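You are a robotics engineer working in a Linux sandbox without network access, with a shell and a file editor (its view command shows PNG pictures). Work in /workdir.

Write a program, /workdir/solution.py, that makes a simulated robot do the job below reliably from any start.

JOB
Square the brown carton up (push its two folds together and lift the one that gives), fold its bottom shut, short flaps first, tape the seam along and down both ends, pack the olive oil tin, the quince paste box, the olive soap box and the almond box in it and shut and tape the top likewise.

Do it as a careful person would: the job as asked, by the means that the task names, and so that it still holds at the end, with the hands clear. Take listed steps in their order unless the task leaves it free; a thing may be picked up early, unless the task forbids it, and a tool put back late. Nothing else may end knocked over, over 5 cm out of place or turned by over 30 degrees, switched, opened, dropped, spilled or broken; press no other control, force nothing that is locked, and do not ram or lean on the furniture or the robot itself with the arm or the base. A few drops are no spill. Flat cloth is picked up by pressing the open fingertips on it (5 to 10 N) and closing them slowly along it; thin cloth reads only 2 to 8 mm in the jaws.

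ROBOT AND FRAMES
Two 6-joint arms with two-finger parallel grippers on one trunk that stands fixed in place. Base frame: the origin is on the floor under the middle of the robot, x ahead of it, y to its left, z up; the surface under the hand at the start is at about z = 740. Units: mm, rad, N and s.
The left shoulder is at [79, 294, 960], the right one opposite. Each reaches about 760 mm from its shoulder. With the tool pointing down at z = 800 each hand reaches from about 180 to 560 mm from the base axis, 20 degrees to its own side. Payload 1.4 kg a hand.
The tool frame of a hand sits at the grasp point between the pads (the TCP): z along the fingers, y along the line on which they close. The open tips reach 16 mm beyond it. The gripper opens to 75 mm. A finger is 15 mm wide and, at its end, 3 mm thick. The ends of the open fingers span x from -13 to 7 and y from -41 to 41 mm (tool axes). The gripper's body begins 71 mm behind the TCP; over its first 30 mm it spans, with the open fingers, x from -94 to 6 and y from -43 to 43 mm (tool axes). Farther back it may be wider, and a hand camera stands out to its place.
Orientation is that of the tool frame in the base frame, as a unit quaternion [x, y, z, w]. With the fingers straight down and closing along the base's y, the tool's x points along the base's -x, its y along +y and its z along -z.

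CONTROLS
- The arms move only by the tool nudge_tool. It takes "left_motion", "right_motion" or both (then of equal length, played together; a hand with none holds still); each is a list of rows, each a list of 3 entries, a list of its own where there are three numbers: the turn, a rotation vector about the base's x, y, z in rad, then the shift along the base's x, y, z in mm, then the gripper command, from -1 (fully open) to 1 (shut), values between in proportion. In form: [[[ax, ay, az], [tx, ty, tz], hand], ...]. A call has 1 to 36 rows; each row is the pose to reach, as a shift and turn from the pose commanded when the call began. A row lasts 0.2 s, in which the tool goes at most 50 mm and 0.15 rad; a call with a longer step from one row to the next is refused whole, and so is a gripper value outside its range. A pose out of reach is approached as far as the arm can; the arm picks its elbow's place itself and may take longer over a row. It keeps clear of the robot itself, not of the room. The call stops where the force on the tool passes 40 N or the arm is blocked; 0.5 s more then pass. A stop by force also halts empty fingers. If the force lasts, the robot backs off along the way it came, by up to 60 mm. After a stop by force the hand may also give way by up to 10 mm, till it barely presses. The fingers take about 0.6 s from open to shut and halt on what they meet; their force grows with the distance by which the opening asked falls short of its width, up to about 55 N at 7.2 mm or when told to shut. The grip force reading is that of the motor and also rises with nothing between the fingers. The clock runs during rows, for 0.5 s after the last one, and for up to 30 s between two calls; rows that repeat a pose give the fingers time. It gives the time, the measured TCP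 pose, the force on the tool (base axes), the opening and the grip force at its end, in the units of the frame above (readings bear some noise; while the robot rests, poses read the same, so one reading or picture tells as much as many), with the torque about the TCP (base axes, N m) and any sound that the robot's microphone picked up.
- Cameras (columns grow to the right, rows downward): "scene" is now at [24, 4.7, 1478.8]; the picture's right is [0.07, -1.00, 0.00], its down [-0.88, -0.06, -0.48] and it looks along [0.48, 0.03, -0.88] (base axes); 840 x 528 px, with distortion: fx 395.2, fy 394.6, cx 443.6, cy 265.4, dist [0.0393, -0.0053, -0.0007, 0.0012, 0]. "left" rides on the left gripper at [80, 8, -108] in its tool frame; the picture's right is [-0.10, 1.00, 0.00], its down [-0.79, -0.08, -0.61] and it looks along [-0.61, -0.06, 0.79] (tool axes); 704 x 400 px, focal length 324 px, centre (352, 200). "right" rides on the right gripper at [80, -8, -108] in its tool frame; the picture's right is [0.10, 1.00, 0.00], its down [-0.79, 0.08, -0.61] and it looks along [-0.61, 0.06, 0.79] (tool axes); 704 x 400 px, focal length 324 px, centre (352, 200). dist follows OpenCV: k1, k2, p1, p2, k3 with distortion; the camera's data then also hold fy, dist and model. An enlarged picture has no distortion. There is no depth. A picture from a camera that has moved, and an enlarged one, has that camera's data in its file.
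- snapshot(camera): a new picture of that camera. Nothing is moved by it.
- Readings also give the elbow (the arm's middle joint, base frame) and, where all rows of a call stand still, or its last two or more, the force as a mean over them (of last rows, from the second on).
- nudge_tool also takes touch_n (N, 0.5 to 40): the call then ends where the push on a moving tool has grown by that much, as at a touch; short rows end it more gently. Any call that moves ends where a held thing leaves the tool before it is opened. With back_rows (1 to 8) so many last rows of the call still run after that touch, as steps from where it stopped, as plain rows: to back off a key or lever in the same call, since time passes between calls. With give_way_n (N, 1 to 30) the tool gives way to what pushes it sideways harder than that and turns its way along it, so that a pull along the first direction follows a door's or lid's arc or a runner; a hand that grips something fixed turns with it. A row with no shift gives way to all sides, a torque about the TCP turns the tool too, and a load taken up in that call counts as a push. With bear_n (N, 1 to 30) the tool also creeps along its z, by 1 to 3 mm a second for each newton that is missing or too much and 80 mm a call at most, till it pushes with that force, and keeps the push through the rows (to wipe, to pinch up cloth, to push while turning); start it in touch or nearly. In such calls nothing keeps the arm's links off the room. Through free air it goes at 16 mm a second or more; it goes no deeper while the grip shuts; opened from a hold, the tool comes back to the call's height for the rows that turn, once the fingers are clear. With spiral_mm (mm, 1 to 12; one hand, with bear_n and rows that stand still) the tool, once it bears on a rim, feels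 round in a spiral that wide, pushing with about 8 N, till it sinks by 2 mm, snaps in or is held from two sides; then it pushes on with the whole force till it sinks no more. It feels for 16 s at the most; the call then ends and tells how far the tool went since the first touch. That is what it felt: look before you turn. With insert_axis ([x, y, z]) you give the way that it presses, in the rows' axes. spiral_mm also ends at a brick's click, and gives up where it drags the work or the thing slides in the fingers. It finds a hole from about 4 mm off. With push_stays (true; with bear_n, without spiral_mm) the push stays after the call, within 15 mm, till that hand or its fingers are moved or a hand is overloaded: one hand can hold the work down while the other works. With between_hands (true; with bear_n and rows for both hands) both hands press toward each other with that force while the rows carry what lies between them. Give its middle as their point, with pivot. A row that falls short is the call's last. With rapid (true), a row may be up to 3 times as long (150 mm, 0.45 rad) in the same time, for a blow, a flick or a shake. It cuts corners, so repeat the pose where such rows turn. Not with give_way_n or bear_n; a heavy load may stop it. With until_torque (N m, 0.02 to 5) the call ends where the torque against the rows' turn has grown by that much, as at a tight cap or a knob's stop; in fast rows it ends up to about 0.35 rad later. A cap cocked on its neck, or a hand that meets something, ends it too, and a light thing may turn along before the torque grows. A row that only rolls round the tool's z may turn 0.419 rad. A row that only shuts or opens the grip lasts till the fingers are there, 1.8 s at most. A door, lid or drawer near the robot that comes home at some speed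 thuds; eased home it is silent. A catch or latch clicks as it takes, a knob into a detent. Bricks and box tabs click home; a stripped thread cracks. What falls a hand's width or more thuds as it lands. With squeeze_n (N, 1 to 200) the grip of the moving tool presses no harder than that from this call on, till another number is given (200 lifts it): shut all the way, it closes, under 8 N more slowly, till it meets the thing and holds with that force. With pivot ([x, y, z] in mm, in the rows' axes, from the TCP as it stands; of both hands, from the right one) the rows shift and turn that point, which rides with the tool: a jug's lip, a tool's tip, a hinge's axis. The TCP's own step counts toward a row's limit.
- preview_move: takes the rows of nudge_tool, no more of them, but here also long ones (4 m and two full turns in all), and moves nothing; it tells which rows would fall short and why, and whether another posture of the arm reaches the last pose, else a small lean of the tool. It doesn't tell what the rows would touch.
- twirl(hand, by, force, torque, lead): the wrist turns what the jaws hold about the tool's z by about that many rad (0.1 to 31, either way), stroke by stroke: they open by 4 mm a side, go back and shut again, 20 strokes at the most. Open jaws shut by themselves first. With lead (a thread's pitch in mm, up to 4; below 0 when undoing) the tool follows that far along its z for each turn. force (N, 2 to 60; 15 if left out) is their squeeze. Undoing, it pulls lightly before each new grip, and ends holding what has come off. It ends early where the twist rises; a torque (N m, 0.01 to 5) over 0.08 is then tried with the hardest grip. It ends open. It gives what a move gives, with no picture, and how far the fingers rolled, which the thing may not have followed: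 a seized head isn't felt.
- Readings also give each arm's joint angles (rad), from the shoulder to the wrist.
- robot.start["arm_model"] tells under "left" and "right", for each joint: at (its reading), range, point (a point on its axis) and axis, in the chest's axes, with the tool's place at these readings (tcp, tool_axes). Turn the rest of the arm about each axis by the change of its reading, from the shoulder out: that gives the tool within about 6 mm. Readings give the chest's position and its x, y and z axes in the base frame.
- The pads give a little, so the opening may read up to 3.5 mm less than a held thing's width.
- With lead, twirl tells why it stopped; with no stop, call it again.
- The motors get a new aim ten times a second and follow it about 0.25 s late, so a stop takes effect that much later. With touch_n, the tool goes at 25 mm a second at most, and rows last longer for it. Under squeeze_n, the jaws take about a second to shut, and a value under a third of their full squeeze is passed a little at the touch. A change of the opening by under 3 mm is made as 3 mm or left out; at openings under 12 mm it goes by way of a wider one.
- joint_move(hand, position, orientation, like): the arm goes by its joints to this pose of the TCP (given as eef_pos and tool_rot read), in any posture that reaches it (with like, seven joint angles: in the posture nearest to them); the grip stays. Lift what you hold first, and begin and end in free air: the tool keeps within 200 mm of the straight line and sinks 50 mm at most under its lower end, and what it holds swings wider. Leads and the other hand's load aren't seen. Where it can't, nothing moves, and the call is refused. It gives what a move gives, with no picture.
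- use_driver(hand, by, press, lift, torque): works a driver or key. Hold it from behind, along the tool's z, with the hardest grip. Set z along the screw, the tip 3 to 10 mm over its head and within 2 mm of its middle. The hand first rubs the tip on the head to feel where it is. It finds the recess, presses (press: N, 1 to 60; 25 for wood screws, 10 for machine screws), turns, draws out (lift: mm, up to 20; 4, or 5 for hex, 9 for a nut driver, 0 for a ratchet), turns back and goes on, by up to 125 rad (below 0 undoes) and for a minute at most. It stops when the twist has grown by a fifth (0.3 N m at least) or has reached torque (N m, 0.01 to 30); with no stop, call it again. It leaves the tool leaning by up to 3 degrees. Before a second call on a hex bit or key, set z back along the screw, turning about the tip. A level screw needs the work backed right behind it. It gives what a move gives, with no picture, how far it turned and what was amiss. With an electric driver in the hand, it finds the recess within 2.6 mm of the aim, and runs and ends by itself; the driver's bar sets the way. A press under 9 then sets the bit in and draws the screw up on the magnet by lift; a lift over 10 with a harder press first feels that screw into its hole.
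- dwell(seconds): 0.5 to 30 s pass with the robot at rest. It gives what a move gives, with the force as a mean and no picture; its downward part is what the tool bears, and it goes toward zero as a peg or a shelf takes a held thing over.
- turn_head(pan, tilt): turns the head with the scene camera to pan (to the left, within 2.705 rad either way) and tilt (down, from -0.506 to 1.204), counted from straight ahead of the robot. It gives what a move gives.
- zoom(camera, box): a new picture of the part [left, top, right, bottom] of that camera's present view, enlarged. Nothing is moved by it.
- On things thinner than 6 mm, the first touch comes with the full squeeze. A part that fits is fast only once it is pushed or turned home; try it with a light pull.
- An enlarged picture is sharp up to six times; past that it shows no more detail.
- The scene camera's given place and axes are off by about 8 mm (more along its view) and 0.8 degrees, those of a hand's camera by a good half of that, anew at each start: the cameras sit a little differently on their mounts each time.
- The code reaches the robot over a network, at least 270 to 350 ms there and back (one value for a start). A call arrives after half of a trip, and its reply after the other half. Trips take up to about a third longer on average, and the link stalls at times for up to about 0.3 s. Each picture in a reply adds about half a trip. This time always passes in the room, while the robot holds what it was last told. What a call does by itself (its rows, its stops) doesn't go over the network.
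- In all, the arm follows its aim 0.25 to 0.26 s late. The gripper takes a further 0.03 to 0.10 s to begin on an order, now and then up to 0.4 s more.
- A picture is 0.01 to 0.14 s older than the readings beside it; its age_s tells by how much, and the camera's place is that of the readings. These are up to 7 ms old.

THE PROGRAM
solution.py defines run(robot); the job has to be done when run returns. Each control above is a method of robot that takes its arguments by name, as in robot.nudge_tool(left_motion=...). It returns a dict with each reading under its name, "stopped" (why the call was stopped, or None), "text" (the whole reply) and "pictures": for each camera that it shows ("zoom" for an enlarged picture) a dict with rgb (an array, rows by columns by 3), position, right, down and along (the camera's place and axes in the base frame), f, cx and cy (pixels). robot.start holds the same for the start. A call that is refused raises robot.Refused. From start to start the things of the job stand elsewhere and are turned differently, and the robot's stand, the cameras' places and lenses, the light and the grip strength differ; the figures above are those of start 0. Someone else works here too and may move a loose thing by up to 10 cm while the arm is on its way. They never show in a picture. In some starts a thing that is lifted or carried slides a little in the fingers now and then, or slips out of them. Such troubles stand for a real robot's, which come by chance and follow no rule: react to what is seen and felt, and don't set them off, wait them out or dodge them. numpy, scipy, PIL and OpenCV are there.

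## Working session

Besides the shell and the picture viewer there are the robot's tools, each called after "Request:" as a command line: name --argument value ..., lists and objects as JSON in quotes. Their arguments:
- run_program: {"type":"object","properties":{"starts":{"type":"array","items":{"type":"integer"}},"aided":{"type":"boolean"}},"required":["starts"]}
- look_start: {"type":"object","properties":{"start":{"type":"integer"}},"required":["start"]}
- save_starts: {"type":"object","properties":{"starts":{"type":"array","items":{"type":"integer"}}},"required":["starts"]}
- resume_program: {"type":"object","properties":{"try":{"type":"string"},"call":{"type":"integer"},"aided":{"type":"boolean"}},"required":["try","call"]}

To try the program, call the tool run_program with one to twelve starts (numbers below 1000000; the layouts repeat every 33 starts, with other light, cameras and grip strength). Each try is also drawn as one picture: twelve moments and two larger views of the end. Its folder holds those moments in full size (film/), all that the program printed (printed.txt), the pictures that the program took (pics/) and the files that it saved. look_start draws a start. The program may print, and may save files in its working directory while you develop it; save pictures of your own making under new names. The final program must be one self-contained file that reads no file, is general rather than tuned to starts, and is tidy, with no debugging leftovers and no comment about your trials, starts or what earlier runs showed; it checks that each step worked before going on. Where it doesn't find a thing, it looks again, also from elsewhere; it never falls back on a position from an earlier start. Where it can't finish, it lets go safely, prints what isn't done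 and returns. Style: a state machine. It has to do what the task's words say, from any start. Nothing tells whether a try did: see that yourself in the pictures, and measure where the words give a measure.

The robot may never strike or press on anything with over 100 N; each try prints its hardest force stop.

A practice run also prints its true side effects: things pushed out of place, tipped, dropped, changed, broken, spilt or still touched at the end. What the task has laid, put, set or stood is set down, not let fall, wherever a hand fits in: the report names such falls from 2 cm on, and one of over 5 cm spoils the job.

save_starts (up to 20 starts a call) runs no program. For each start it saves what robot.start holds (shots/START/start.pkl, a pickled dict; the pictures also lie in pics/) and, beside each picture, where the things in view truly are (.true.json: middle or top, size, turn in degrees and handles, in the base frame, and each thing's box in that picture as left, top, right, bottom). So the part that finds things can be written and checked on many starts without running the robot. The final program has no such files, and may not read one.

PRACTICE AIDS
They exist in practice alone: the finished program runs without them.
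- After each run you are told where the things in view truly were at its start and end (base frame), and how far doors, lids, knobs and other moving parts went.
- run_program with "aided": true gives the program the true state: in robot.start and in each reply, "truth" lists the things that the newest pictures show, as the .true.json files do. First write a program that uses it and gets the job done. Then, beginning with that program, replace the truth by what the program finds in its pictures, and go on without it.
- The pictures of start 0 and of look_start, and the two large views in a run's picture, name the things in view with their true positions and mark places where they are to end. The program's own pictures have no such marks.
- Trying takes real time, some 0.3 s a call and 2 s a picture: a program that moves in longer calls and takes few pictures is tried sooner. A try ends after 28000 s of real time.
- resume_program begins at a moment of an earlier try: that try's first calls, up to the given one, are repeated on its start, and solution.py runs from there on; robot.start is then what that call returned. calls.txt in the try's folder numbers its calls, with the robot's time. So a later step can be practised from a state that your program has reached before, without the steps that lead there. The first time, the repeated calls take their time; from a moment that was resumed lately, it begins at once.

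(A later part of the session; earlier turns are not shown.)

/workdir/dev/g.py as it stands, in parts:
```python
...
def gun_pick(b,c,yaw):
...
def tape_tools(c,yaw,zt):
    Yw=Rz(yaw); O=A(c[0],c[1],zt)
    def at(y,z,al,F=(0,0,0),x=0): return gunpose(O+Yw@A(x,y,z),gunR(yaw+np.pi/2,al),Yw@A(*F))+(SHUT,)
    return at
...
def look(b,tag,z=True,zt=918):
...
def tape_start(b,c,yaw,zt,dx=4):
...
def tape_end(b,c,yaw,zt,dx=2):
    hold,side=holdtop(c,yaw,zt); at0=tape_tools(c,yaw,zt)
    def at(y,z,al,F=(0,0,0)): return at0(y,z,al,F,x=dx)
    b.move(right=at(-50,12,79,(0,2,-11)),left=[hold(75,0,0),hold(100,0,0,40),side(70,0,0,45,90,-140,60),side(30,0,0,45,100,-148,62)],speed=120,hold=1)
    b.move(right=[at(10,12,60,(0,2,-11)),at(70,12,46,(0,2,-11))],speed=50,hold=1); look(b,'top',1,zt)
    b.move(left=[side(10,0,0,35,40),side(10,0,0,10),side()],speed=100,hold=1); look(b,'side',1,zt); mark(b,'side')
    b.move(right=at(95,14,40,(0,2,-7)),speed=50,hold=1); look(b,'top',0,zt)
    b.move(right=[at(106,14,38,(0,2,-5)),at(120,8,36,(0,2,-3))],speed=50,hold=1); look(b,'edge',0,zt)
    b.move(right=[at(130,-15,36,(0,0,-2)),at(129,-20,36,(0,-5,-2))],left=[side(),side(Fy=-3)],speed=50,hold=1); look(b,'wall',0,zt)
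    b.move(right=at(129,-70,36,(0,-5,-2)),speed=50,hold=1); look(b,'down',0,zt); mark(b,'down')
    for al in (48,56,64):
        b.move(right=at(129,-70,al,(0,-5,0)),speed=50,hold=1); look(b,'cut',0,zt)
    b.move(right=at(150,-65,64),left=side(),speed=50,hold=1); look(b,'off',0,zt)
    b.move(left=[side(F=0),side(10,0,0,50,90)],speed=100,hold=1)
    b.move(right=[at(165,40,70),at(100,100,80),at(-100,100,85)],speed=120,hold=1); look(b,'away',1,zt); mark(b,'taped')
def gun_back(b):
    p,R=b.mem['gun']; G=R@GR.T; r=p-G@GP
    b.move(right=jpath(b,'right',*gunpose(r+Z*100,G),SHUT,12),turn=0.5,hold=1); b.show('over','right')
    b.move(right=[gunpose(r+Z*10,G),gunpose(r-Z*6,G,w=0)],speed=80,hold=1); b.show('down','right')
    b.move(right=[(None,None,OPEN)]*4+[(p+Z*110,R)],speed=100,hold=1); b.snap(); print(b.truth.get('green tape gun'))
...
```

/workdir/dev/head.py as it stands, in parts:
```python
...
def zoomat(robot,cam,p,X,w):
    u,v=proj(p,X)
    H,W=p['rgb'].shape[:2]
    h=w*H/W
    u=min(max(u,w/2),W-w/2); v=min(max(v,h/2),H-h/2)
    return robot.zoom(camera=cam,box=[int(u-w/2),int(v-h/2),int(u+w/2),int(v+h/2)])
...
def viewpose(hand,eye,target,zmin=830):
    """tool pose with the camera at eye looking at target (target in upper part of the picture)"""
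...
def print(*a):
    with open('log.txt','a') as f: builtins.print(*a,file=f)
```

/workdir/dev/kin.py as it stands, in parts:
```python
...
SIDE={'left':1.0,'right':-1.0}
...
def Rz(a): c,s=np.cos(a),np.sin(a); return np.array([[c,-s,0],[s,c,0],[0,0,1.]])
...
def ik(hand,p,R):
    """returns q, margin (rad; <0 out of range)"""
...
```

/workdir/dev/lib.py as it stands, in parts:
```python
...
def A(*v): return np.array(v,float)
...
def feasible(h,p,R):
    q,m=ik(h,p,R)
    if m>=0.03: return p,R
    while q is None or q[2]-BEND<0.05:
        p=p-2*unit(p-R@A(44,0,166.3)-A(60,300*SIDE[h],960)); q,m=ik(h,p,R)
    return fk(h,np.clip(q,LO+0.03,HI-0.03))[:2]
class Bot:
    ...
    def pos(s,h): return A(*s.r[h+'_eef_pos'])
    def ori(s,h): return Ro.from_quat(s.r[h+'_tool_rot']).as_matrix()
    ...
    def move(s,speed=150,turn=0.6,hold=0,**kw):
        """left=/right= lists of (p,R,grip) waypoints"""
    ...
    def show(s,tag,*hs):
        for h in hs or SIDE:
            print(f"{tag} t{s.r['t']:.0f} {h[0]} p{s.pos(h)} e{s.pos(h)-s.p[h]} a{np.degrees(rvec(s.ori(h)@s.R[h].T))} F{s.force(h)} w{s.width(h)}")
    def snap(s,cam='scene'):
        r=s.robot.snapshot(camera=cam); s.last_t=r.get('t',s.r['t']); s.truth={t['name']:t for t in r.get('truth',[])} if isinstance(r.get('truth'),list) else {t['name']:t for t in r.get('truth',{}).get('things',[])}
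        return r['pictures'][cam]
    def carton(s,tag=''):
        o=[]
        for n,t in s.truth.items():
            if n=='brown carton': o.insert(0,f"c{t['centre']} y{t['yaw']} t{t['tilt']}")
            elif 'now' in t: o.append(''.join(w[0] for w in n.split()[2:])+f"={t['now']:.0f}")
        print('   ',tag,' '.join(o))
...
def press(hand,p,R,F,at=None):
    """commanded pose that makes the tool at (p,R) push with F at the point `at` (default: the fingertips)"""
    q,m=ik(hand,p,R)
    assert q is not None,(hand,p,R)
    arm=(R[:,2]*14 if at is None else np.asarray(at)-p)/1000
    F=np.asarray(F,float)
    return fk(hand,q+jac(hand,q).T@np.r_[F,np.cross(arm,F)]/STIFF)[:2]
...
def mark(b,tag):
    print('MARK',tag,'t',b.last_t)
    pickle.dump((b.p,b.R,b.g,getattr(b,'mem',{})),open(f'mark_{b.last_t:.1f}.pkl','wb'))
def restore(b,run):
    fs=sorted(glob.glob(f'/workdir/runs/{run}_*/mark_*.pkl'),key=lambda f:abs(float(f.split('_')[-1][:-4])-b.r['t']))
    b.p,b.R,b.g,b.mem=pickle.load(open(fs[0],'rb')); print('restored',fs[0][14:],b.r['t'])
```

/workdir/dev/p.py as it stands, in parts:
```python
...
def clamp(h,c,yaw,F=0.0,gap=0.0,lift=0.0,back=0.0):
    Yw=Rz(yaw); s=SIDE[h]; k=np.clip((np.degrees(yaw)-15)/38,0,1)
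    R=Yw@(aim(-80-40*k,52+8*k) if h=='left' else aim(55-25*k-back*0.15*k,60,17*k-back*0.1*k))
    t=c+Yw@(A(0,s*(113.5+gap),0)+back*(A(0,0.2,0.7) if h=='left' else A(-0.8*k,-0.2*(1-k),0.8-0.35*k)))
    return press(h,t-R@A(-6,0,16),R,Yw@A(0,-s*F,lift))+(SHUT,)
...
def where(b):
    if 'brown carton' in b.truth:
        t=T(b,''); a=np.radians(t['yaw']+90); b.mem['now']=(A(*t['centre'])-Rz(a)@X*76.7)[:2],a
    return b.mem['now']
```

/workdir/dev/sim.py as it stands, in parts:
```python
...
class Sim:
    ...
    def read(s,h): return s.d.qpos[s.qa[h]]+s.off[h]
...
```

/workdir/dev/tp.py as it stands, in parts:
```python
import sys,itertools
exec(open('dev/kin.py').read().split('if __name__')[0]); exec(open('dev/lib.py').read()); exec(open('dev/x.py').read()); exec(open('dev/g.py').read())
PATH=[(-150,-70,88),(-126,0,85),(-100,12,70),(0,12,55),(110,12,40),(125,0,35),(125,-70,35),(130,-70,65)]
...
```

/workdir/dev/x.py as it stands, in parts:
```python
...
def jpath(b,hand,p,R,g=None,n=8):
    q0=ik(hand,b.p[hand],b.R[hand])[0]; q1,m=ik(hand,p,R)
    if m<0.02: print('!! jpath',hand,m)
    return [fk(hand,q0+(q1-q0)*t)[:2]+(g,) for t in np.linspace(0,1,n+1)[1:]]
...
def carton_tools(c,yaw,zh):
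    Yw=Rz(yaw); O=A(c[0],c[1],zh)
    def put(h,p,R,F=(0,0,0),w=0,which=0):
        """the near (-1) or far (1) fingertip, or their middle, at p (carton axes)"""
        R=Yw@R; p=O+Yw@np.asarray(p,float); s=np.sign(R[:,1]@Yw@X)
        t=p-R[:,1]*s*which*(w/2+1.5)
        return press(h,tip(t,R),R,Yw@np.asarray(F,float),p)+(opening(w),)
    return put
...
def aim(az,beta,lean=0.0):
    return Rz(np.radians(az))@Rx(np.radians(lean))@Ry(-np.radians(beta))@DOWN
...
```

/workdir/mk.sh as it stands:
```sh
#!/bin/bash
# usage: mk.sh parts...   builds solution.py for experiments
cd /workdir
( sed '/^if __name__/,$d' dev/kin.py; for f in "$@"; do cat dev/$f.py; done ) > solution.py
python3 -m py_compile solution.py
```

```bash
cd /workdir; python3 - <<'P'
s=open('dev/lib.py').read()
s=s.replace("""    q,m=ik(hand,p,R)
    assert q is not None,(hand,p,R)
    arm=""","""    p,R=feasible(hand,p,R); q,m=ik(hand,p,R)
    arm=""")
open('dev/lib.py','w').write(s)
P
cat >> dev/p.py <<'P'
def slide(b,c,yaw,c1,yaw1,z,F=6,lift=0.5):
    bias={h:0 for h in SIDE}
    def pose(u,e,*k): return (A(*(c+(c1-c)*u+e[:2]),z),yaw+(yaw1-yaw)*u)+k
    def one(h,u,e,*k):
        m,a,*k=pose(u,e,*k); w=clamp(h,m,a,*k); return (w[0]-bias[h]-Rz(a)@X*SIDE[h]*113*e[2],)+w[1:]
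    def both(*ps): return {h:[one(h,*p) for p in ps] for h in SIDE}
    def felt():
        l,r=[b.pos(h)+b.ori(h)@A(-6,0,16) for h in SIDE]; return A(*(l+r)[:2]/2,np.arctan2(r[0]-l[0],l[1]-r[1]))
    e=np.zeros(3)
    b.move(**{h:jpath(b,h,*one(h,0,e,0,25,0,90)) for h in SIDE})
    b.move(**both((0,e,0,18,0,15),(0,e,0,10)),speed=100,hold=1); b.show('beside')
    bias={h:b.pos(h)-b.p[h] for h in SIDE}
    b.move(**both((0,e,0,0),(0,e,F)),speed=60,hold=1); b.show('clamp'); b.snap(); b.carton('clamp')
    f0=felt(); D=A(*(c1-c),yaw1-yaw); u0=0
    for u in (0.35,0.7,1,1,1):
        b.move(**both(*[(v,e,F,0,lift) for v in np.linspace(u0,u,3)[1:]]),speed=60,turn=0.3,hold=1); u0=u
        err=f0+D*u-felt(); print(u,err*[1,1,57.3],e*[1,1,57.3])
        if u==1 and np.hypot(*err[:2])<4 and abs(err[2])<0.025: break
        e=np.clip(e+err*[0.8,0.8,1.2],[-35,-35,-0.3],[35,35,0.3])
    b.snap(); b.carton('slid'); b.show('slid'); e=0*e
    b.move(**both((1,e),(1,e,0,20),(1,e,0,25,0,90)),speed=80,hold=1); b.snap(); b.carton('free')
def astride(b,c,yaw,zh,y=75,F=13):
    put=carton_tools(c,yaw,zh)
    def at(x,z,F=0): return put('left',A(x,y,z),aim(-90,45),-Z*F,75)
    b.move(left=jpath(b,'left',*at(0,100)),hold=1); b.show('above','left')
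    b.move(left=[at(0,50),at(0,8,6),at(0,4,F)],speed=80,hold=1); b.snap(); b.carton('astride'); b.show('astride','left')
P
sed -i 's/    b.move(right=at(129,-70,36,(0,-5,-2)),speed=50,hold=1)/    b.move(right=[at(129,-45,36,(0,-5,-2)),at(129,-68,42,(0,-5,-2))],speed=50,hold=1)/' dev/g.py
cat > dev/e2.py <<'P'
def run(robot):
    b=Bot(robot); restore(b,'080'); b.snap(); c,yaw=where(b)
    b.move(right=[(b.p['right']+A(0,-120,60),)])
    slide(b,c,yaw,A(452,-72),np.radians(52),810,6); mark(b,'slid'); c,yaw=where(b)
    astride(b,c,yaw,843); c,yaw=where(b); mark(b,'astride')
    gun_pick(b,A(523,-508),np.radians(26)); tape_start(b,c,yaw,845); tape_end(b,c,yaw,845); gun_back(b); mark(b,'done')
    p=b.snap(); zoomat(robot,'scene',p,A(*c,820),260)
P
./mk.sh head lib x g p e2; grep -n "654.9" runs/080_start24/calls.txt
```

```text
315:315 654.9 s nudge_tool
```

Request:
resume_program --try "080_start24" --call 316 --aided true

```text
start 24: the program ran to its end; ended at 787 s after 72 calls; force stops 0; side effects: none; picture: runs/081_start24/film.png
truly, at the start (base frame, mm): brown carton middle [476.0, -173.0, 742.0], turned -91.0 degrees; olive oil tin middle [433.0, 90.0, 759.0], turned -55.0 degrees; brown carton inside top [431.0, -172.0, 818.0], turned -91.0 degrees; quince paste box middle [453.0, 250.0, 756.0], turned -12.0 degrees; olive soap box middle [578.0, 66.0, 755.0], turned 79.0 degrees; almond box middle [581.0, 227.0, 759.0], turned -165.0 degrees; brown carton left bottom flap middle [391.0, -136.0, 748.0], turned to 0.0 degrees (shut 90.0, open 0.0); brown carton front bottom flap middle [387.0, -171.0, 742.0], turned to 0.0 degrees (shut 90.0, open 0.0); brown carton left wall middle [476.0, -137.0, 748.0], turned to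 2.0 degrees (shut 90.0, open 0.0); brown carton back bottom flap middle [385.0, -321.0, 751.0], turned to 0.0 degrees (shut 90.0, open 0.0); brown carton back wall middle [474.0, -322.0, 751.0], turned to 178.0 degrees (shut 90.0, open 0.0); brown carton left top flap middle [561.0, -138.0, 748.0], turned to 0.0 degrees (shut 90.0, open 0.0); brown carton front top flap middle [565.0, -174.0, 742.0], turned to 0.0 degrees (shut 90.0, open 0.0); brown carton back top flap middle [563.0, -323.0, 751.0], turned to 0.0 degrees (shut 90.0, open 0.0); green tape gun middle [520.0, -512.0, 769.0], turned 15.0 degrees
truly, at the end (base frame, mm): brown carton middle [397.0, 161.0, 792.0], turned -75.0 degrees; brown carton inside top [323.0, 140.0, 748.0], turned -75.0 degrees; olive soap box middle [302.0, 118.0, 800.0], turned -78.0 degrees; green tape gun middle [550.0, -520.0, 769.0], turned 24.0 degrees; brown carton right top flap middle [342.0, 66.0, 839.0], turned to 89.7 degrees (shut 90.0, open 0.0); brown carton right wall middle [353.0, 29.0, 792.0], turned to 87.4 degrees (shut 90.0, open 0.0); brown carton front top flap middle [360.0, 151.0, 843.0], turned to 89.8 degrees (shut 90.0, open 0.0); brown carton back top flap middle [287.0, 124.0, 843.0], turned to 89.7 degrees (shut 90.0, open 0.0); brown carton front bottom flap middle [360.0, 151.0, 742.0], turned to 90.0 degrees (shut 90.0, open 0.0); brown carton left top flap middle [305.0, 209.0, 837.0], turned to 93.6 degrees (shut 90.0, open 0.0); brown carton back bottom flap middle [287.0, 124.0, 742.0], turned to 90.0 degrees (shut 90.0, open 0.0); leaflet middle [803.0, -86.0, 873.0], turned -89.0 degrees; brown carton back wall middle [250.0, 114.0, 792.0], turned to 92.6 degrees (shut 90.0, open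 0.0); brown carton left bottom flap middle [305.0, 209.0, 745.0], turned to 89.7 degrees (shut 90.0, open 0.0); brown carton left wall middle [294.0, 245.0, 792.0], turned to 87.4 degrees (shut 90.0, open 0.0)
truly, parts that move: brown carton left bottom flap turns from 90 (shut) to 0 (open) degrees: 0 at the start, 0 to 92.3 on the way, 89.7 at the end; brown carton front bottom flap turns from 90 (shut) to 0 (open) degrees: 0 at the start, 0 to 90.3 on the way, 90 at the end; brown carton left wall turns from 90 (shut) to 0 (open) degrees: 2 at the start, 2 to 87.4 on the way, 87.4 at the end; brown carton back bottom flap turns from 90 (shut) to 0 (open) degrees: 0 at the start, 0 to 90.3 on the way, 90 at the end; brown carton back wall turns from 90 (shut) to 0 (open) degrees: 178 at the start, 92.6 to 178 on the way, 92.6 at the end; brown carton left top flap turns from 90 (shut) to 0 (open) degrees: 0 at the start, 0 to 159.9 on the way, 93.6 at the end; brown carton front top flap turns from 90 (shut) to 0 (open) degrees: 0 at the start, -6.6 to 90.1 on the way, 89.8 at the end; brown carton back top flap turns from 90 (shut) to 0 (open) degrees: 0 at the start, 0 to 90.1 on the way, 89.7 at the end
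```

```bash
cd /workdir; ./lg 190 | grep -v "roller\[" | sed 's/brown //; s/ rbf=[0-9]*//; s/ lbf=[0-9]*//; s/ fbf=[0-9]*//; s/ bbf=[0-9]*//; s/ [rlb]w=[0-9]*//g' | cut -c1-150; ./pm 6 3 600 zoom
```

```text
/workdir/runs/081_start24
restored 080_start24/mark_654.9.pkl 655.2
beside t664 l p[475.5  69.3 824.3] e[ 3.  -0.3  9.2] a[-0.6 -0.5 -0.3] F[0.1 0.9 0.5] w0.0
beside t664 r p[ 472.1 -206.1  825.5] e[ 6.5  1.2 12.7] a[ 1.  -1.1  0.3] F[-0.5  0.3  2.8] w0.0
clamp t666 l p[470.6  49.8 817.9] e[ 5.7 15.4 -2.4] a[2.4 0.7 2.3] F[ 1.   3.  -0.3] w0.0
clamp t666 r p[ 466.2 -197.5  812.7] e[ 17.7 -23.    5.9] a[-2.6 -2.1 -4.8] F[-1.2 -6.8  2.1] w0.0
    clamp c[552.0, -70.0, 792.0] y-90.0 t90 ltf=94 rtf=89 btf=44 ftf=46
0.35 [-1.7 -4.7  5.5] [0. 0. 0.]
0.7 [-0.2 -1.6 -2. ] [-1.4 -3.8  6.6]
1 [-2.2  0.5  0.7] [-1.5 -5.1  4.2]
    slid c[508.0, -27.0, 792.0] y-50.0 t90 rtf=89 ltf=94 ftf=46 btf=44
slid t672 l p[358.6   6.3 811.2] e[-17.7  17.7 -26.6] a[ 4.4  6.8 -0.3] F[-4.   4.2  1.5] w0.0
slid t672 r p[ 539.5 -162.9  806.6] e[ 29.2 -23.9   2.7] a[-3.3 -6.5 -2. ] F[ 0.1 -3.5 -0.7] w0.0
    free c[508.0, -27.0, 792.0] y-50.0 t90 rtf=89 ltf=94 btf=44 ftf=46
MARK slid t 675.9
above t679 l p[394.   -7.9 957.5] e[0.2 2.3 3.2] a[-0.9 -0.1 -0.6] F[-2.1  2.1 -1.3] w74.9
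    astride c[508.0, -27.0, 792.0] y-50.0 t90 ltf=94 rtf=90 ftf=85 btf=86
astride t683 l p[396.1 -11.9 866.8] e[ 56.6 -52.3  74.6] a[-13.7 -14.   -1.1] F[ 0.5  0.4 13.5] w74.9
MARK astride t 682.8
misalign 0.04 (array([-0.7,  0.9,  1.4,  0.7,  1.3,  2. ]), np.float64(0.056830367612297206))
[ 493.6 -536.8  763. ]
at t693 r p[ 493.5 -535.7  761.4] e[ 7.2  2.1 13.2] a[-0.9  0.3 -0.2] F[-0.2  0.1  1.1] w74.9
shut t696 r p[ 493.9 -538.4  762.1] e[ 7.6 -0.6 13.9] a[-1.1 -0.1 -0.2] F[-1.1  0.5  2.2] w21.8
up t699 r p[ 495.7 -537.   859.5] e[-12.1   0.5 -26.2] a[-0.3  6.6 -0.8] F[ 2.2 -1.8 -5.8] w21.8
{'name': 'green tape gun', 'centre': [532.0, -500.0, 864.0], 'size': [307.0, 125.0, 58.0], 'yaw': 26.0, 'tilt': 2, 'foot_top_z': [829.0, 898.0], 'hand
     c[508.0, -28.0, 792.0] y-50.0 t90 ltf=94 ftf=88 btf=88 rtf=90
    gun [   3.6 -144.8  -53.7] 89 89 off [ -9.5   6.1 -10.5] L [-0.1 -0.2 12.8] R [-0.1  0.5 -2.5]
MARK gun t 711.3
  >> ['heard: rip']
     c[508.0, -28.0, 792.0] y-50.0 t90 ltf=94 ftf=89 btf=89 rtf=90
    gun [   0.1 -126.8  -71.8] 89 89 off [-12.5  -1.5 -10.2] L [ 0.8  2.7 13. ] R [ 1.4 -7.5 -5.1]
  >> ['heard: rip, snap, rip']
  >> ['heard: rip']
     c[508.0, -28.0, 792.0] y-50.0 t90 ltf=94 ftf=90 btf=90 rtf=90
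    gun [  11.9 -119.9   11.7] 85 91 off [-12.5   0.2 -12.4] L [-0.4  3.9 11.8] R [-1.2 -1.1 -4.3]
  >> ['heard: rip']
     c[508.0, -28.0, 792.0] y-50.0 t90 ltf=94 ftf=90 btf=90 rtf=90
    gun [ -39.4 -130.7  -27.5] 79 82 off [-14.7  -3.2  -9.7] L [-0.8  3.3 12.6] R [-0.3 -4.7 -2.9]
     c[506.0, -30.0, 792.0] y-52.0 t90 ltf=94 ftf=90 btf=90 rtf=90
    gun [ -38.9 -131.6  -30.2] 69 82 off [-12.9 -14.3 -10.3] L [-1.2  3.3 13.3] R [  2.9 -10.4  -3.6]
MARK top t 726.5
  >> ['heard: snap']
     c[413.0, 136.0, 792.0] y-74.0 t90 btf=90 ftf=90 ltf=94
    gun [ -23.7 -176.1  -64.4] 48 79 off [ -2.4 -15.8 -10.2] L [-3.8  1.6 -0.5] R [-1.4 -5.3 -3.4]
     c[412.0, 136.0, 792.0] y-74.0 t90 btf=90 ftf=90 ltf=94
    gun [ -20.6 -178.8  -62.5] 47 79 off [ -0.7 -18.2  -8.7] L [0.4 1.1 2.1] R [-1.6 -5.2 -2.9]
MARK side t 740.9
     c[412.0, 137.0, 792.0] y-74.0 t90 rtf=90 btf=90 ftf=90 ltf=94
    gun [  -0.5 -154.6  -27.4] 40 85 off [  0.  -17.6  -8.5] L [1.  0.1 2.7] R [-1.9 -5.  -1.9]
  >> ['right hand out of reach, approached as far as the arm can: row 2 (row 2: the arm would meet the other arm; short by 3.0 mm and 0.017 rad)']
     c[412.0, 137.0, 792.0] y-74.0 t90 rtf=90 btf=90 ftf=90 ltf=94
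    gun [   4.4 -142.9  -14.3] 38 87 off [ -0.4 -16.9  -8.3] L [ 1.5 -0.   0.7] R [-1.8 -4.7 -0.9]
     c[412.0, 136.0, 792.0] y-75.0 t90 btf=90 rtf=90 ftf=90 ltf=94
    gun [   6.1 -164.8  -26.5] 32 86 off [ -0.1 -12.4  -7. ] L [ 2.  -0.7  1.7] R [ 0.   0.1 -2.4]
     c[412.0, 136.0, 792.0] y-75.0 t90 rtf=90 btf=90 ftf=90 ltf=94
    gun [   7.  -193.2  -64.3] 34 86 off [  0.8 -15.1  -7.4] L [ 2.6 -1.5  2.2] R [-0.5  0.3 -2.4]
MARK down t 751.0
     c[412.0, 136.0, 792.0] y-75.0 t90 rtf=90 btf=90 ftf=90 ltf=94
    gun [   9.2 -188.5  -71. ] 40 86 off [  0.  -14.   -8.1] L [ 2.5 -1.6  1.4] R [ 1.6  0.9 -5. ]
     c[412.0, 136.0, 792.0] y-75.0 t90 btf=90 ftf=90 ltf=94
    gun [   9.7 -179.2  -78.4] 49 86 off [ -1.4 -12.4 -10. ] L [ 3.5 -1.5  2.7] R [ 2.4  3.5 -6.3]
     c[412.0, 136.0, 792.0] y-75.0 t90 btf=90 ftf=90 ltf=94
    gun [  10.7 -175.7  -82. ] 58 86 off [ -4.4  -9.8 -11.9] L [ 2.3 -1.9  1.5] R [ 1.3  1.8 -5.7]
     c[397.0, 161.0, 792.0] y-75.0 t90 btf=90 ftf=90 ltf=94
    gun [   4.2 -156.9  -83.9] 63 87 off [ -3.2 -14.  -13.1] L [-2.8  2.4  1.3] R [-1.  -3.4 -5.3]
     c[397.0, 161.0, 792.0] y-75.0 t90 rtf=90 ftf=90 btf=90 ltf=94
    gun [ 112.1 -339.6   99.4] 89 91 off [ -6.2   2.4 -11.7] L [-4.2  2.3 -1. ] R [-2.2  0.5 -6.2]
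MARK taped t 768.4
over t778 r p[ 507.7 -551.8  870.2] e[  0.  -14.4 -15.4] a[-1.7  4.2 -2.9] F[-3.5  3.5 -4.3] w21.8
down t781 r p[ 510.4 -556.1  767. ] e[ 16.8 -19.3  10. ] a[-2.4 -1.2 -2.7] F[-1.2  0.7  1.2] w21.8
{'name': 'green tape gun', 'centre': [550.0, -520.0, 769.0], 'size': [307.0, 125.0, 58.0], 'yaw': 24.0, 'tilt': 0, 'foot_top_z': [740.0, 798.0], 'hand
MARK done t 785.1
```

View /workdir/m.png

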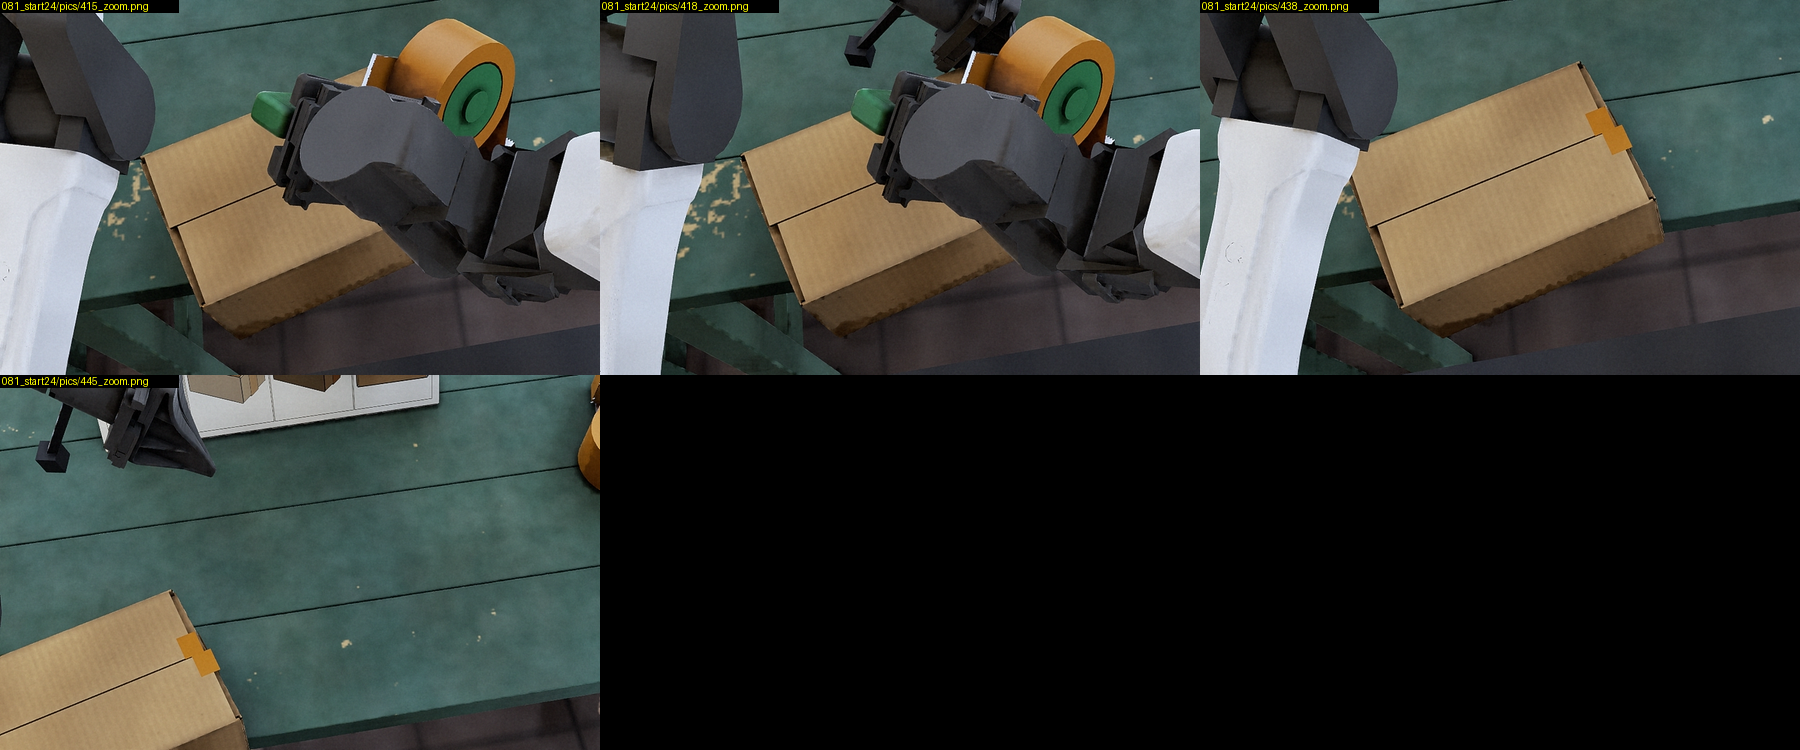

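```bash
cd /workdir; grep -n "snap" runs/0[67]*/log.txt | cut -c1-120; echo; grep -v "^     c\[" runs/072_start24/log.txt | cut -c1-150 | head -60; grep -n -B1 -A3 "^at t\|^up t" runs/07[01]*/log.txt runs/069*/log.txt | cut -c1-250 | head -24; grep -A1 "^up t" runs/081*/log.txt | cut -c1-300
```

```text
runs/063_start24/log.txt:27:  >> ['heard: rip, snap']
runs/070_start24/log.txt:19:  >> ['heard: snap']
runs/072_start24/log.txt:67:  >> ['heard: snap']

restored 058_start24/mark_172.8.pkl 173.1
beside t186 l p[475.6  72.  902.3] e[1.7 1.  9.3] a[-0.7 -0.3 -0.6] F[-1.6 -0.3  0.1] w59.7
beside t186 r p[ 487.7 -186.8  899.8] e[2.8 0.4 7.6] a[ 0.7 -0.7 -0.2] F[-2.4 -1.2  0. ] w0.0
clamp t187 l p[475.1  65.1 903. ] e[ 5.6 21.4 -5. ] a[2.8 1.5 2.8] F[-3.   7.1 -1.2] w59.7
clamp t187 r p[ 485.  -178.   900.6] e[ 16.8 -24.4   3.2] a[-2.6 -1.6 -5.7] F[-2.4 -5.9 -0.1] w0.0
    clamp c[406.0, -63.0, 866.0] y-84.0 t90 rw=87 lw=87 rbf=93 lbf=94 ltf=0 bbf=53 fbf=49 bw=93 ftf=0
    turned c[384.0, -139.0, 873.0] y-37.0 t90 rw=87 lw=87 rbf=93 lbf=94 rtf=0 ltf=0 bbf=53 fbf=49 bw=93 ftf=0 btf=1
turned t192 l p[333.1   3.  913.7] e[-13.   16.7 -33.5] a[ 6.3  5.3 -1.2] F[-4.2  2.3 -2.7] w59.7
turned t192 r p[ 523.3 -155.8  913.2] e[ 32.9 -22.8   0. ] a[-3.6 -8.4 -2.1] F[-2.8 -1.9 -0.3] w0.0
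    free c[382.0, -138.0, 866.0] y-37.0 t90 lw=87 lbf=94 rbf=93 rw=87 fbf=49 bbf=53 ltf=0 rtf=0 bw=93 ftf=0 btf=1
MARK swivel t 196.6
misalign 0.22 (array([-0.7,  0.9,  1.5,  0.6,  1.3,  2. ]), np.float64(0.05092119058220401))
[ 485.7 -534.7  763. ]
at t213 r p[ 486.3 -534.4  761.6] e[ 7.3 -1.  11.5] a[-1.5  0.5 -0.2] F[-0.6 -0.3  1.5] w74.2
shut t216 r p[ 490.3 -537.4  763.8] e[11.3 -4.  13.7] a[-1.8 -0.7 -0.4] F[-0.4  0.3  2.1] w21.8
up t219 r p[ 489.6 -533.5  860.2] e[-10.9   2.8 -25.5] a[ 0.2  6.1 -0.7] F[-0.4  0.3 -5.6] w21.8
up t219 roller[ 667.  -484.6  862.9] al62.7 k[  -1.8   -0.  -100. ] F[-0.4  0.3 -5.6] T[-1.7  1.6  0.2] w21.8
{'name': 'green tape gun', 'centre': [515.0, -502.0, 862.0], 'size': [307.0, 125.0, 58.0], 'yaw': 26.0, 'tilt': 3, 'foot_top_z': [826.0, 899.0], 'hand
swung t232 roller[ 575.3 -176.4  952.8] al81.4 k[60.6 79.5 -0.1] F[ 1.3  0.1 -5.4] T[ 0.7  0.8 -0.3] w21.8
before t234 roller[ 557.3 -158.3  878.9] al87.7 k[60.4 79.7  2.2] F[ 0.2  0.1 -2. ] T[ 0.6  1.1 -0.6] w21.8
    gun [   9.3 -145.8  -36.8] 89 91 off [-2.5  7.   2.3] L [-0.8 -0.3 14.1] R [ 0.2 -0.  -2. ]
MARK gun t 234.1
wall t238 roller[ 535.4 -143.4  854.5] al89.3 k[59.9 80.1  1. ] F[ 7.4 -4.1 -3.1] T[-5.8 -6.7  0.3] w21.8
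    gun [   4.5 -129.5  -62.7] 89 90 off [-6.  -3.2  0.8] L [-0.6  5.7 14.5] R [ 1.2 -8.4 -3.1]
  >> ['heard: rip']
edge t243 roller[ 523.2 -128.   933.2] al87.3 k[57.1 82.   2.5] F[-1.4 -0.5 -5.6] T[ 0.7 -0.6 -0.2] w21.8
    gun [   9.8 -106.    16. ] 88 91 off [-5.6  1.4  0.7] L [-1.4  3.  13.6] R [-1.2  0.8 -5.6]
  >> ['heard: rip']
over t246 roller[ 510.9 -129.2  930.3] al83.6 k[59.2 80.6  0.1] F[ 4.  -0.5  4.5] T[0.9 1.8 0.1] w21.8
    gun [  3.5 -97.9  14.7] 84 90 off [-3.6  0.4  2.4] L [-1.3  2.7 13.8] R [ 2.  -3.5  4.5]
  >> ['heard: rip, rip']
top t249 roller[458.3 -90.  931. ] al82.7 k[57.7 81.7 -0.2] F[ 2.8 -0.6  4.9] T[0.5 0.6 0.4] w21.8
    gun [  0.6 -32.1  15.1] 83 89 off [-6.1  0.6  2.1] L [-2.4  2.7 13.3] R [ 1.2 -2.6  4.9]
MARK top t 248.9
  >> ['heard: rip, rip, rip']
top t259 roller[368.8 -14.4 931. ] al49.3 k[57.  82.1  2. ] F[ 0.4 -0.7  7.8] T[-6.5 -5.5  0.3] w21.8
    gun [ 7.6 80.2 13.7] 48 91 off [-5.7 -4.1  0.6] L [-2.4  3.3 -0.7] R [-0.3 -0.7  7.8]
side t263 roller[368.8 -14.7 931.1] al49.2 k[57.  82.1  1.9] F[ 0.7 -0.3  7.3] T[-6.1 -5.7  0.3] w21.8
    gun [ 5.2 79.6 13.8] 48 90 off [-7.8 -4.5  0.7] L [ 0.4 -0.2 13.1] R [ 0.2 -0.7  7.3]
MARK side t 263.1
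  >> ['heard: rip']
top t266 roller[349.3   2.3 932.1] al43.2 k[56.3 82.6  2.1] F[ 0.2 -0.5  2.7] T[-4.5 -3.6  0.1] w21.8
    gun [  7.1 104.5  14.8] 41 90 off [-7.7 -5.4  0.7] L [ 0.9 -0.8 13.2] R [-0.3 -0.5  2.7]
edge t268 roller[321.3  23.2 912.8] al41.2 k[54.9 83.6  0.1] F[ 0.8 -0.6 -3.1] T[1.3 2.1 0.7] w21.8
    gun [  7.7 143.1  -7.8] 40 89 off [-7.  -1.7 -2.7] L [-0.3 -1.1 14.7] R [ 0.  -1.  -3.1]
  >> ['heard: rip']
wall t271 roller[330.8   0.5 898.3] al36.7 k[60.  79.9 -1.6] F[-2.6  2.  -2.3] T[ 4.   5.7 -0.5] w21.8
    gun [ -2.  125.7 -22.1] 35 89 off [-4.2  2.1 -2.5] L [ 1.2 -0.7 14.4] R [ 0.   3.3 -2.3]
  >> ['heard: rip']
down t274 roller[330.6   1.1 848.5] al36.7 k[60.1 79.9 -1.2] F[-3.8  3.9 -0.9] T[ 4.5  6.1 -1. ] w21.8
    gun [ -2.1 126.1 -71.4] 36 89 off [-4.7  1.9 -1.9] L [-1.   0.5 14.8] R [ 0.8  5.4 -0.9]
MARK down t 273.8
cut t276 roller[336.4  -3.2 852.8] al46.7 k[61.3 79.   0.2] F[-3.3  2.9 -5.9] T[ 6.   6.5 -1.2] w21.8
    gun [ -1.3 124.7 -67.2] 46 89 off [-7.1  2.2 -2. ] L [ 0.4  0.7 15.4] R [ 0.4  4.4 -5.9]
  >> ['heard: snap']
cut t278 roller[341.1   7.3 866. ] al54.3 k[60.3 79.7  4.3] F[-5.2  3.8 -3.6] T[ 3.8  5.7 -2. ] w21.8
    gun [ 11.1 128.5 -54.8] 54 92 off [-6.   3.6 -2.8] L [-0.5  0.1 14.4] R [ 0.   6.4 -3.6]
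cut t280 roller[345.9  17.1 875.8] al62.7 k[59.5 80.   7.9] F[-5.4  3.6 -2.4] T[ 4.4  5.4 -1.5] w21.8
    gun [ 21.  130.9 -44.5] 62 94 off [-6.9  4.2 -2.3] L [ 0.6 -0.4 14. ] R [-0.3  6.5 -2.4]
off t283 roller[314.6  21.8 859.1] al64.8 k[59.4 80.4  2.4] F[-0.8 -2.7 -4.5] T[1.6 0.7 0.2] w21.8
runs/069_start24/log.txt-3-[ 485.7 -534.7  763. ]
runs/069_start24/log.txt:4:at t213 r p[ 486.1 -534.5  761.5] e[ 7.5 -1.  11.3] a[-1.4  0.8 -0.5] F[-0.2  0.   0.3] w74.2
runs/069_start24/log.txt-5-shut t216 r p[ 489.2 -539.2  764.2] e[10.6 -5.7 14. ] a[-1.6 -0.7 -0.7] F[-0.1 -0.1  1.9] w21.8
runs/069_start24/log.txt:6:up t218 r p[ 489.5 -533.6  860.6] e[-11.    2.7 -25.1] a[ 0.2  6.3 -0.7] F[-0.8  0.4 -6. ] w21.8
runs/069_start24/log.txt:7:up t218 roller[ 666.9 -484.7  862.6] al65.1 k[  -2.2   -0.1 -100. ] F[-0.8  0.4 -6. ] T[-1.8  1.6 -0.4] w21.8
runs/069_start24/log.txt-8-{'name': 'green tape gun', 'centre': [517.0, -502.0, 862.0], 'size': [307.0, 125.0, 58.0], 'yaw': 25.0, 'tilt': 2, 'foot_top_z': [826.0, 898.0], 'handles': [[440.0, -558.0, 865.0]]}
runs/069_start24/log.txt-9-swung t231 roller[ 582.2 -195.5  947.4] al81.1 k[70.3 71.1  0.1] F[ 2.5  0.1 -4. ] T[ 1.   1.1 -0.4] w21.8
runs/069_start24/log.txt-10-before t233 roller[ 553.3 -166.2  873. ] al88.4 k[69.4 71.9  1.7] F[ 2.4 -0.  -2.4] T[0.3 0.7 0.6] w21.8
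--
runs/069_start24/log.txt-20-  >> ['heard: rip']
runs/069_start24/log.txt:21:up t240 roller[ 537.2 -146.6  903.1] al89.0 k[69.5 71.8  2.5] F[ 4.  -4.4 -6.8] T[-7.2 -7.4 -0.5] w21.8
runs/069_start24/log.txt-22-     c[384.0, -124.0, 866.0] y-44.0 t90 lbf=94 lw=87 fbf=90 bbf=90 bw=93 ltf=0 rbf=93 ftf=0 rw=87
runs/069_start24/log.txt-23-    gun [   8.2 -129.7  -16.1] 89 91 off [-5.2 -3.8 -1.2] L [ 0.1  7.4 14.9] R [-0.4 -5.9 -6.8]
runs/069_start24/log.txt-24-  >> ['heard: rip']
up t699 r p[ 495.7 -537.   859.5] e[-12.1   0.5 -26.2] a[-0.3  6.6 -0.8] F[ 2.2 -1.8 -5.8] w21.8
up t699 roller[ 672.6 -486.3  860.1] al70.2 k[  -2.9   -0.4 -100. ] F[ 2.2 -1.8 -5.8] T[-2.3  2.   0. ] w21.8
{'name': 'green tape gun', 'centre': [532.0, -500.0, 864.0], 'size': [307.0, 125.0, 58.0], 'yaw': 26.0, 'tilt': 2, 'foot_top_z': [829.0, 898.0], 'handles': [[456.0, -556.0, 865.0]]}
```

```bash
cd /workdir; sed -n 20,30p runs/063_start24/log.txt | cut -c1-170; tail -2 runs/081_start24/calls.txt; cat > dev/e2.py <<'P'
def run(robot):
    b=Bot(robot); restore(b,'081')
    m,p,R=viewpose('right',A(420,-170,900),A(353,29,790),800)
    b.move(right=jpath(b,'right',p,R),hold=1); p=b.snap('right'); zoomat(robot,'right',p,A(353,29,790),330)
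P
./mk.sh head lib x g p e2
```

```text
wall t217 roller[ 499.9 -152.   873. ] al85.1 k[98.9 14.6  2.8] F[-2.2 -5.8 -4.8] T[-8.2 -1.  -0.3] w21.8
     c[407.0, -39.0, 866.0] y-85.0 t90 lbf=94 fbf=86 bbf=90 lw=87 bw=93 rbf=94 ltf=0 ftf=0 rw=87
    gun [[496.0, -201.0, 998.0], -86.0, 90, [840.0, 1156.0], [[493.0, -177.0, 1090.0]]]
  >> ['heard: rip']
up t220 roller[ 499.8 -152.2  896.4] al84.8 k[98.9 14.6  1.2] F[-0.6 -5.3 -7.7] T[-8. -1.  0.] w21.8
     c[407.0, -39.0, 866.0] y-85.0 t90 lbf=94 fbf=86 bbf=90 lw=87 bw=93 rbf=94 ltf=0 ftf=0 rw=87
    gun [[498.0, -200.0, 1021.0], -99.0, 89, [862.0, 1180.0], [[496.0, -176.0, 1113.0]]]
  >> ['heard: rip, snap']
over t225 roller[ 475.  -155.4  896.6] al63.5 k[98.9 11.8 -9.2] F[-1.3 -4.8 -3.6] T[-1.9 -0.8  0.7] w21.8
     c[407.0, -39.0, 866.0] y-85.0 t90 lbf=94 fbf=86 bbf=90 lw=87 bw=93 rbf=94 ltf=0 ftf=0 rw=87
    gun [[481.0, -151.0, 1031.0], -97.0, 83, [863.0, 1198.0], [[483.0, -93.0, 1106.0]]]
387 785.8 s snapshot
388 786.3 s zoom
```

Request:
resume_program --try "081_start24" --call 388 --aided true

```text
start 24: the program ran to its end; ended at 796 s after 4 calls; force stops 0; side effects: parcel gun is still touched; picture: runs/082_start24/film.png
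truly, at the start (base frame, mm): brown carton middle [476.0, -173.0, 742.0], turned -91.0 degrees; olive oil tin middle [433.0, 90.0, 759.0], turned -55.0 degrees; brown carton inside top [431.0, -172.0, 818.0], turned -91.0 degrees; quince paste box middle [453.0, 250.0, 756.0], turned -12.0 degrees; olive soap box middle [578.0, 66.0, 755.0], turned 79.0 degrees; almond box middle [581.0, 227.0, 759.0], turned -165.0 degrees; brown carton left bottom flap middle [391.0, -136.0, 748.0], turned to 0.0 degrees (shut 90.0, open 0.0); brown carton front bottom flap middle [387.0, -171.0, 742.0], turned to 0.0 degrees (shut 90.0, open 0.0); brown carton left wall middle [476.0, -137.0, 748.0], turned to 2.0 degrees (shut 90.0, open 0.0); brown carton back bottom flap middle [385.0, -321.0, 751.0], turned to 0.0 degrees (shut 90.0, open 0.0); brown carton back wall middle [474.0, -322.0, 751.0], turned to 178.0 degrees (shut 90.0, open 0.0); brown carton left top flap middle [561.0, -138.0, 748.0], turned to 0.0 degrees (shut 90.0, open 0.0); brown carton front top flap middle [565.0, -174.0, 742.0], turned to 0.0 degrees (shut 90.0, open 0.0); brown carton back top flap middle [563.0, -323.0, 751.0], turned to 0.0 degrees (shut 90.0, open 0.0); green tape gun middle [520.0, -512.0, 769.0], turned 15.0 degrees
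truly, at the end (base frame, mm): brown carton middle [397.0, 161.0, 792.0], turned -75.0 degrees; green tape gun middle [394.0, -141.0, 769.0], turned -126.0 degrees; brown carton right wall middle [353.0, 29.0, 792.0], turned to 87.4 degrees (shut 90.0, open 0.0); brown carton right top flap middle [342.0, 66.0, 839.0], turned to 89.7 degrees (shut 90.0, open 0.0); brown carton front top flap middle [360.0, 151.0, 843.0], turned to 89.8 degrees (shut 90.0, open 0.0); brown carton front bottom flap middle [360.0, 151.0, 742.0], turned to 90.0 degrees (shut 90.0, open 0.0); brown carton back bottom flap middle [287.0, 124.0, 742.0], turned to 90.0 degrees (shut 90.0, open 0.0); brown carton back top flap middle [287.0, 124.0, 843.0], turned to 89.7 degrees (shut 90.0, open 0.0); brown carton back wall middle [250.0, 114.0, 792.0], turned to 92.6 degrees (shut 90.0, open 0.0); brown carton left top flap middle [305.0, 209.0, 837.0], turned to 93.6 degrees (shut 90.0, open 0.0); leaflet middle [803.0, -86.0, 873.0], turned -89.0 degrees; brown carton left bottom flap middle [305.0, 209.0, 745.0], turned to 89.7 degrees (shut 90.0, open 0.0); brown carton left wall middle [294.0, 245.0, 792.0], turned to 87.4 degrees (shut 90.0, open 0.0)
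truly, parts that move: brown carton left bottom flap turns from 90 (shut) to 0 (open) degrees: 0 at the start, 0 to 89.7 on the way, 89.7 at the end; brown carton front bottom flap turns from 90 (shut) to 0 (open) degrees: 0 at the start, 0 to 90 on the way, 90 at the end; brown carton left wall turns from 90 (shut) to 0 (open) degrees: 2 at the start, 2 to 87.4 on the way, 87.4 at the end; brown carton back bottom flap turns from 90 (shut) to 0 (open) degrees: 0 at the start, 0 to 90.1 on the way, 90 at the end; brown carton back wall turns from 90 (shut) to 0 (open) degrees: 178 at the start, 92.6 to 178 on the way, 92.6 at the end; brown carton left top flap turns from 90 (shut) to 0 (open) degrees: 0 at the start, 0 to 93.7 on the way, 93.6 at the end; brown carton front top flap turns from 90 (shut) to 0 (open) degrees: 0 at the start, 0 to 90.1 on the way, 89.8 at the end; brown carton back top flap turns from 90 (shut) to 0 (open) degrees: 0 at the start, 0 to 90.1 on the way, 89.7 at the end
```

```bash
cd /workdir; ./pm 2 2 800
```

```text
(no output)
```

View /workdir/m.png

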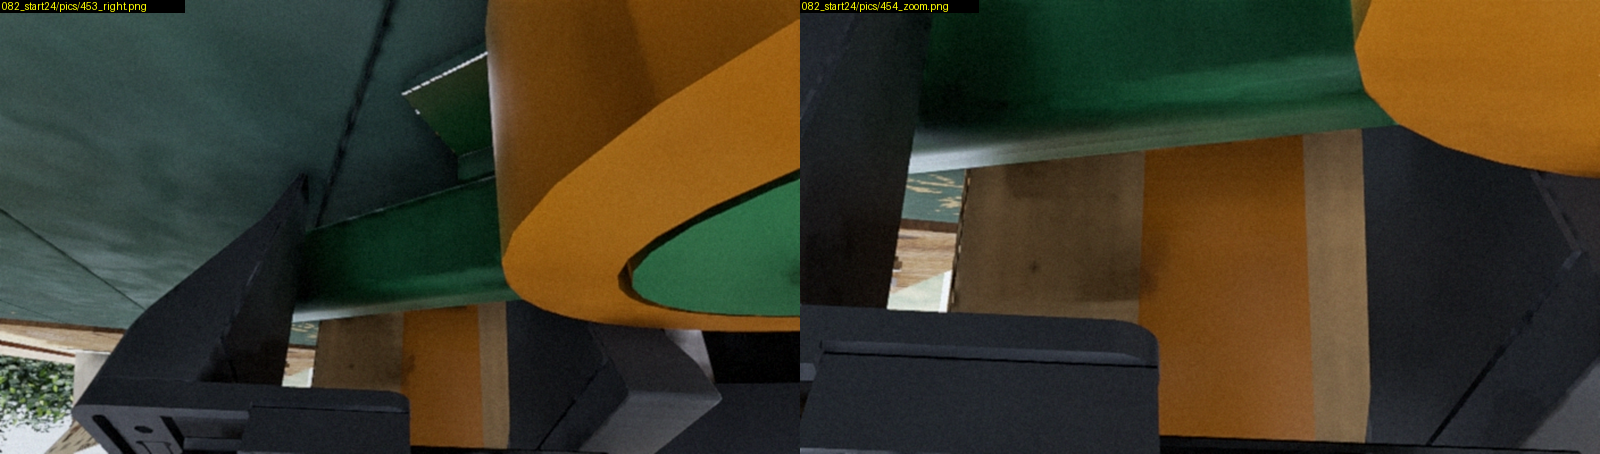

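```bash
cd /workdir; grep -n "711\.[0-9]" runs/081_start24/calls.txt; cat > dev/e2.py <<'P'
def run(robot):
    b=Bot(robot); restore(b,'081'); b.snap(); c,yaw=where(b); at=tape_tools(c,yaw,845)
    for y,z in ((-150,-20),(-150,20),(-150,60)):
        b.move(right=at(y,z,86),hold=1); look(b,'see',1,845); p=b.snap('left'); zoomat(robot,'left',p,A(*c,845)+Rz(yaw)@A(0,-120,10),240)
P
./mk.sh head lib x g p e2
```

```text
343:343 711.3 s nudge_tool
344:344 711.6 s snapshot
```

Request:
resume_program --try "081_start24" --call 344 --aided true

```text
start 24: the program ran to its end; ended at 722 s after 16 calls; force stops 0; side effects: produce carton back top is still touched; produce carton front top is still touched; parcel gun is still touched; picture: runs/083_start24/film.png
truly, at the start (base frame, mm): brown carton middle [476.0, -173.0, 742.0], turned -91.0 degrees; olive oil tin middle [433.0, 90.0, 759.0], turned -55.0 degrees; brown carton inside top [431.0, -172.0, 818.0], turned -91.0 degrees; quince paste box middle [453.0, 250.0, 756.0], turned -12.0 degrees; olive soap box middle [578.0, 66.0, 755.0], turned 79.0 degrees; almond box middle [581.0, 227.0, 759.0], turned -165.0 degrees; brown carton left bottom flap middle [391.0, -136.0, 748.0], turned to 0.0 degrees (shut 90.0, open 0.0); brown carton front bottom flap middle [387.0, -171.0, 742.0], turned to 0.0 degrees (shut 90.0, open 0.0); brown carton left wall middle [476.0, -137.0, 748.0], turned to 2.0 degrees (shut 90.0, open 0.0); brown carton back bottom flap middle [385.0, -321.0, 751.0], turned to 0.0 degrees (shut 90.0, open 0.0); brown carton back wall middle [474.0, -322.0, 751.0], turned to 178.0 degrees (shut 90.0, open 0.0); brown carton left top flap middle [561.0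, -138.0, 748.0], turned to 0.0 degrees (shut 90.0, open 0.0); brown carton front top flap middle [565.0, -174.0, 742.0], turned to 0.0 degrees (shut 90.0, open 0.0); brown carton back top flap middle [563.0, -323.0, 751.0], turned to 0.0 degrees (shut 90.0, open 0.0); green tape gun middle [520.0, -512.0, 769.0], turned 15.0 degrees
truly, at the end (base frame, mm): brown carton middle [508.0, -28.0, 792.0], turned -50.0 degrees; brown carton left top flap middle [405.0, -21.0, 837.0], turned to 93.6 degrees (shut 90.0, open 0.0); brown carton left wall middle [379.0, 7.0, 792.0], turned to 87.4 degrees (shut 90.0, open 0.0); green tape gun middle [574.0, -228.0, 1032.0], turned -137.0 degrees; brown carton front top flap middle [478.0, -52.0, 844.0], turned to 88.8 degrees (shut 90.0, open 0.0); brown carton back top flap middle [423.0, -106.0, 844.0], turned to 88.8 degrees (shut 90.0, open 0.0); brown carton back wall middle [394.0, -131.0, 792.0], turned to 92.6 degrees (shut 90.0, open 0.0); brown carton right top flap middle [496.0, -137.0, 839.0], turned to 89.7 degrees (shut 90.0, open 0.0); leaflet middle [803.0, -86.0, 873.0], turned -89.0 degrees
truly, parts that move: brown carton left bottom flap turns from 90 (shut) to 0 (open) degrees: 0 at the start, 0 to 89.7 on the way, 89.7 at the end; brown carton front bottom flap turns from 90 (shut) to 0 (open) degrees: 0 at the start, 0 to 90 on the way, 90 at the end; brown carton left wall turns from 90 (shut) to 0 (open) degrees: 2 at the start, 2 to 87.4 on the way, 87.4 at the end; brown carton back bottom flap turns from 90 (shut) to 0 (open) degrees: 0 at the start, 0 to 90.1 on the way, 90 at the end; brown carton back wall turns from 90 (shut) to 0 (open) degrees: 178 at the start, 92.6 to 178 on the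 way, 92.6 at the end; brown carton left top flap turns from 90 (shut) to 0 (open) degrees: 0 at the start, 0 to 93.7 on the way, 93.6 at the end; brown carton front top flap turns from 90 (shut) to 0 (open) degrees: 0 at the start, 0 to 88.8 on the way, 88.8 at the end; brown carton back top flap turns from 90 (shut) to 0 (open) degrees: 0 at the start, 0 to 88.8 on the way, 88.8 at the end
```

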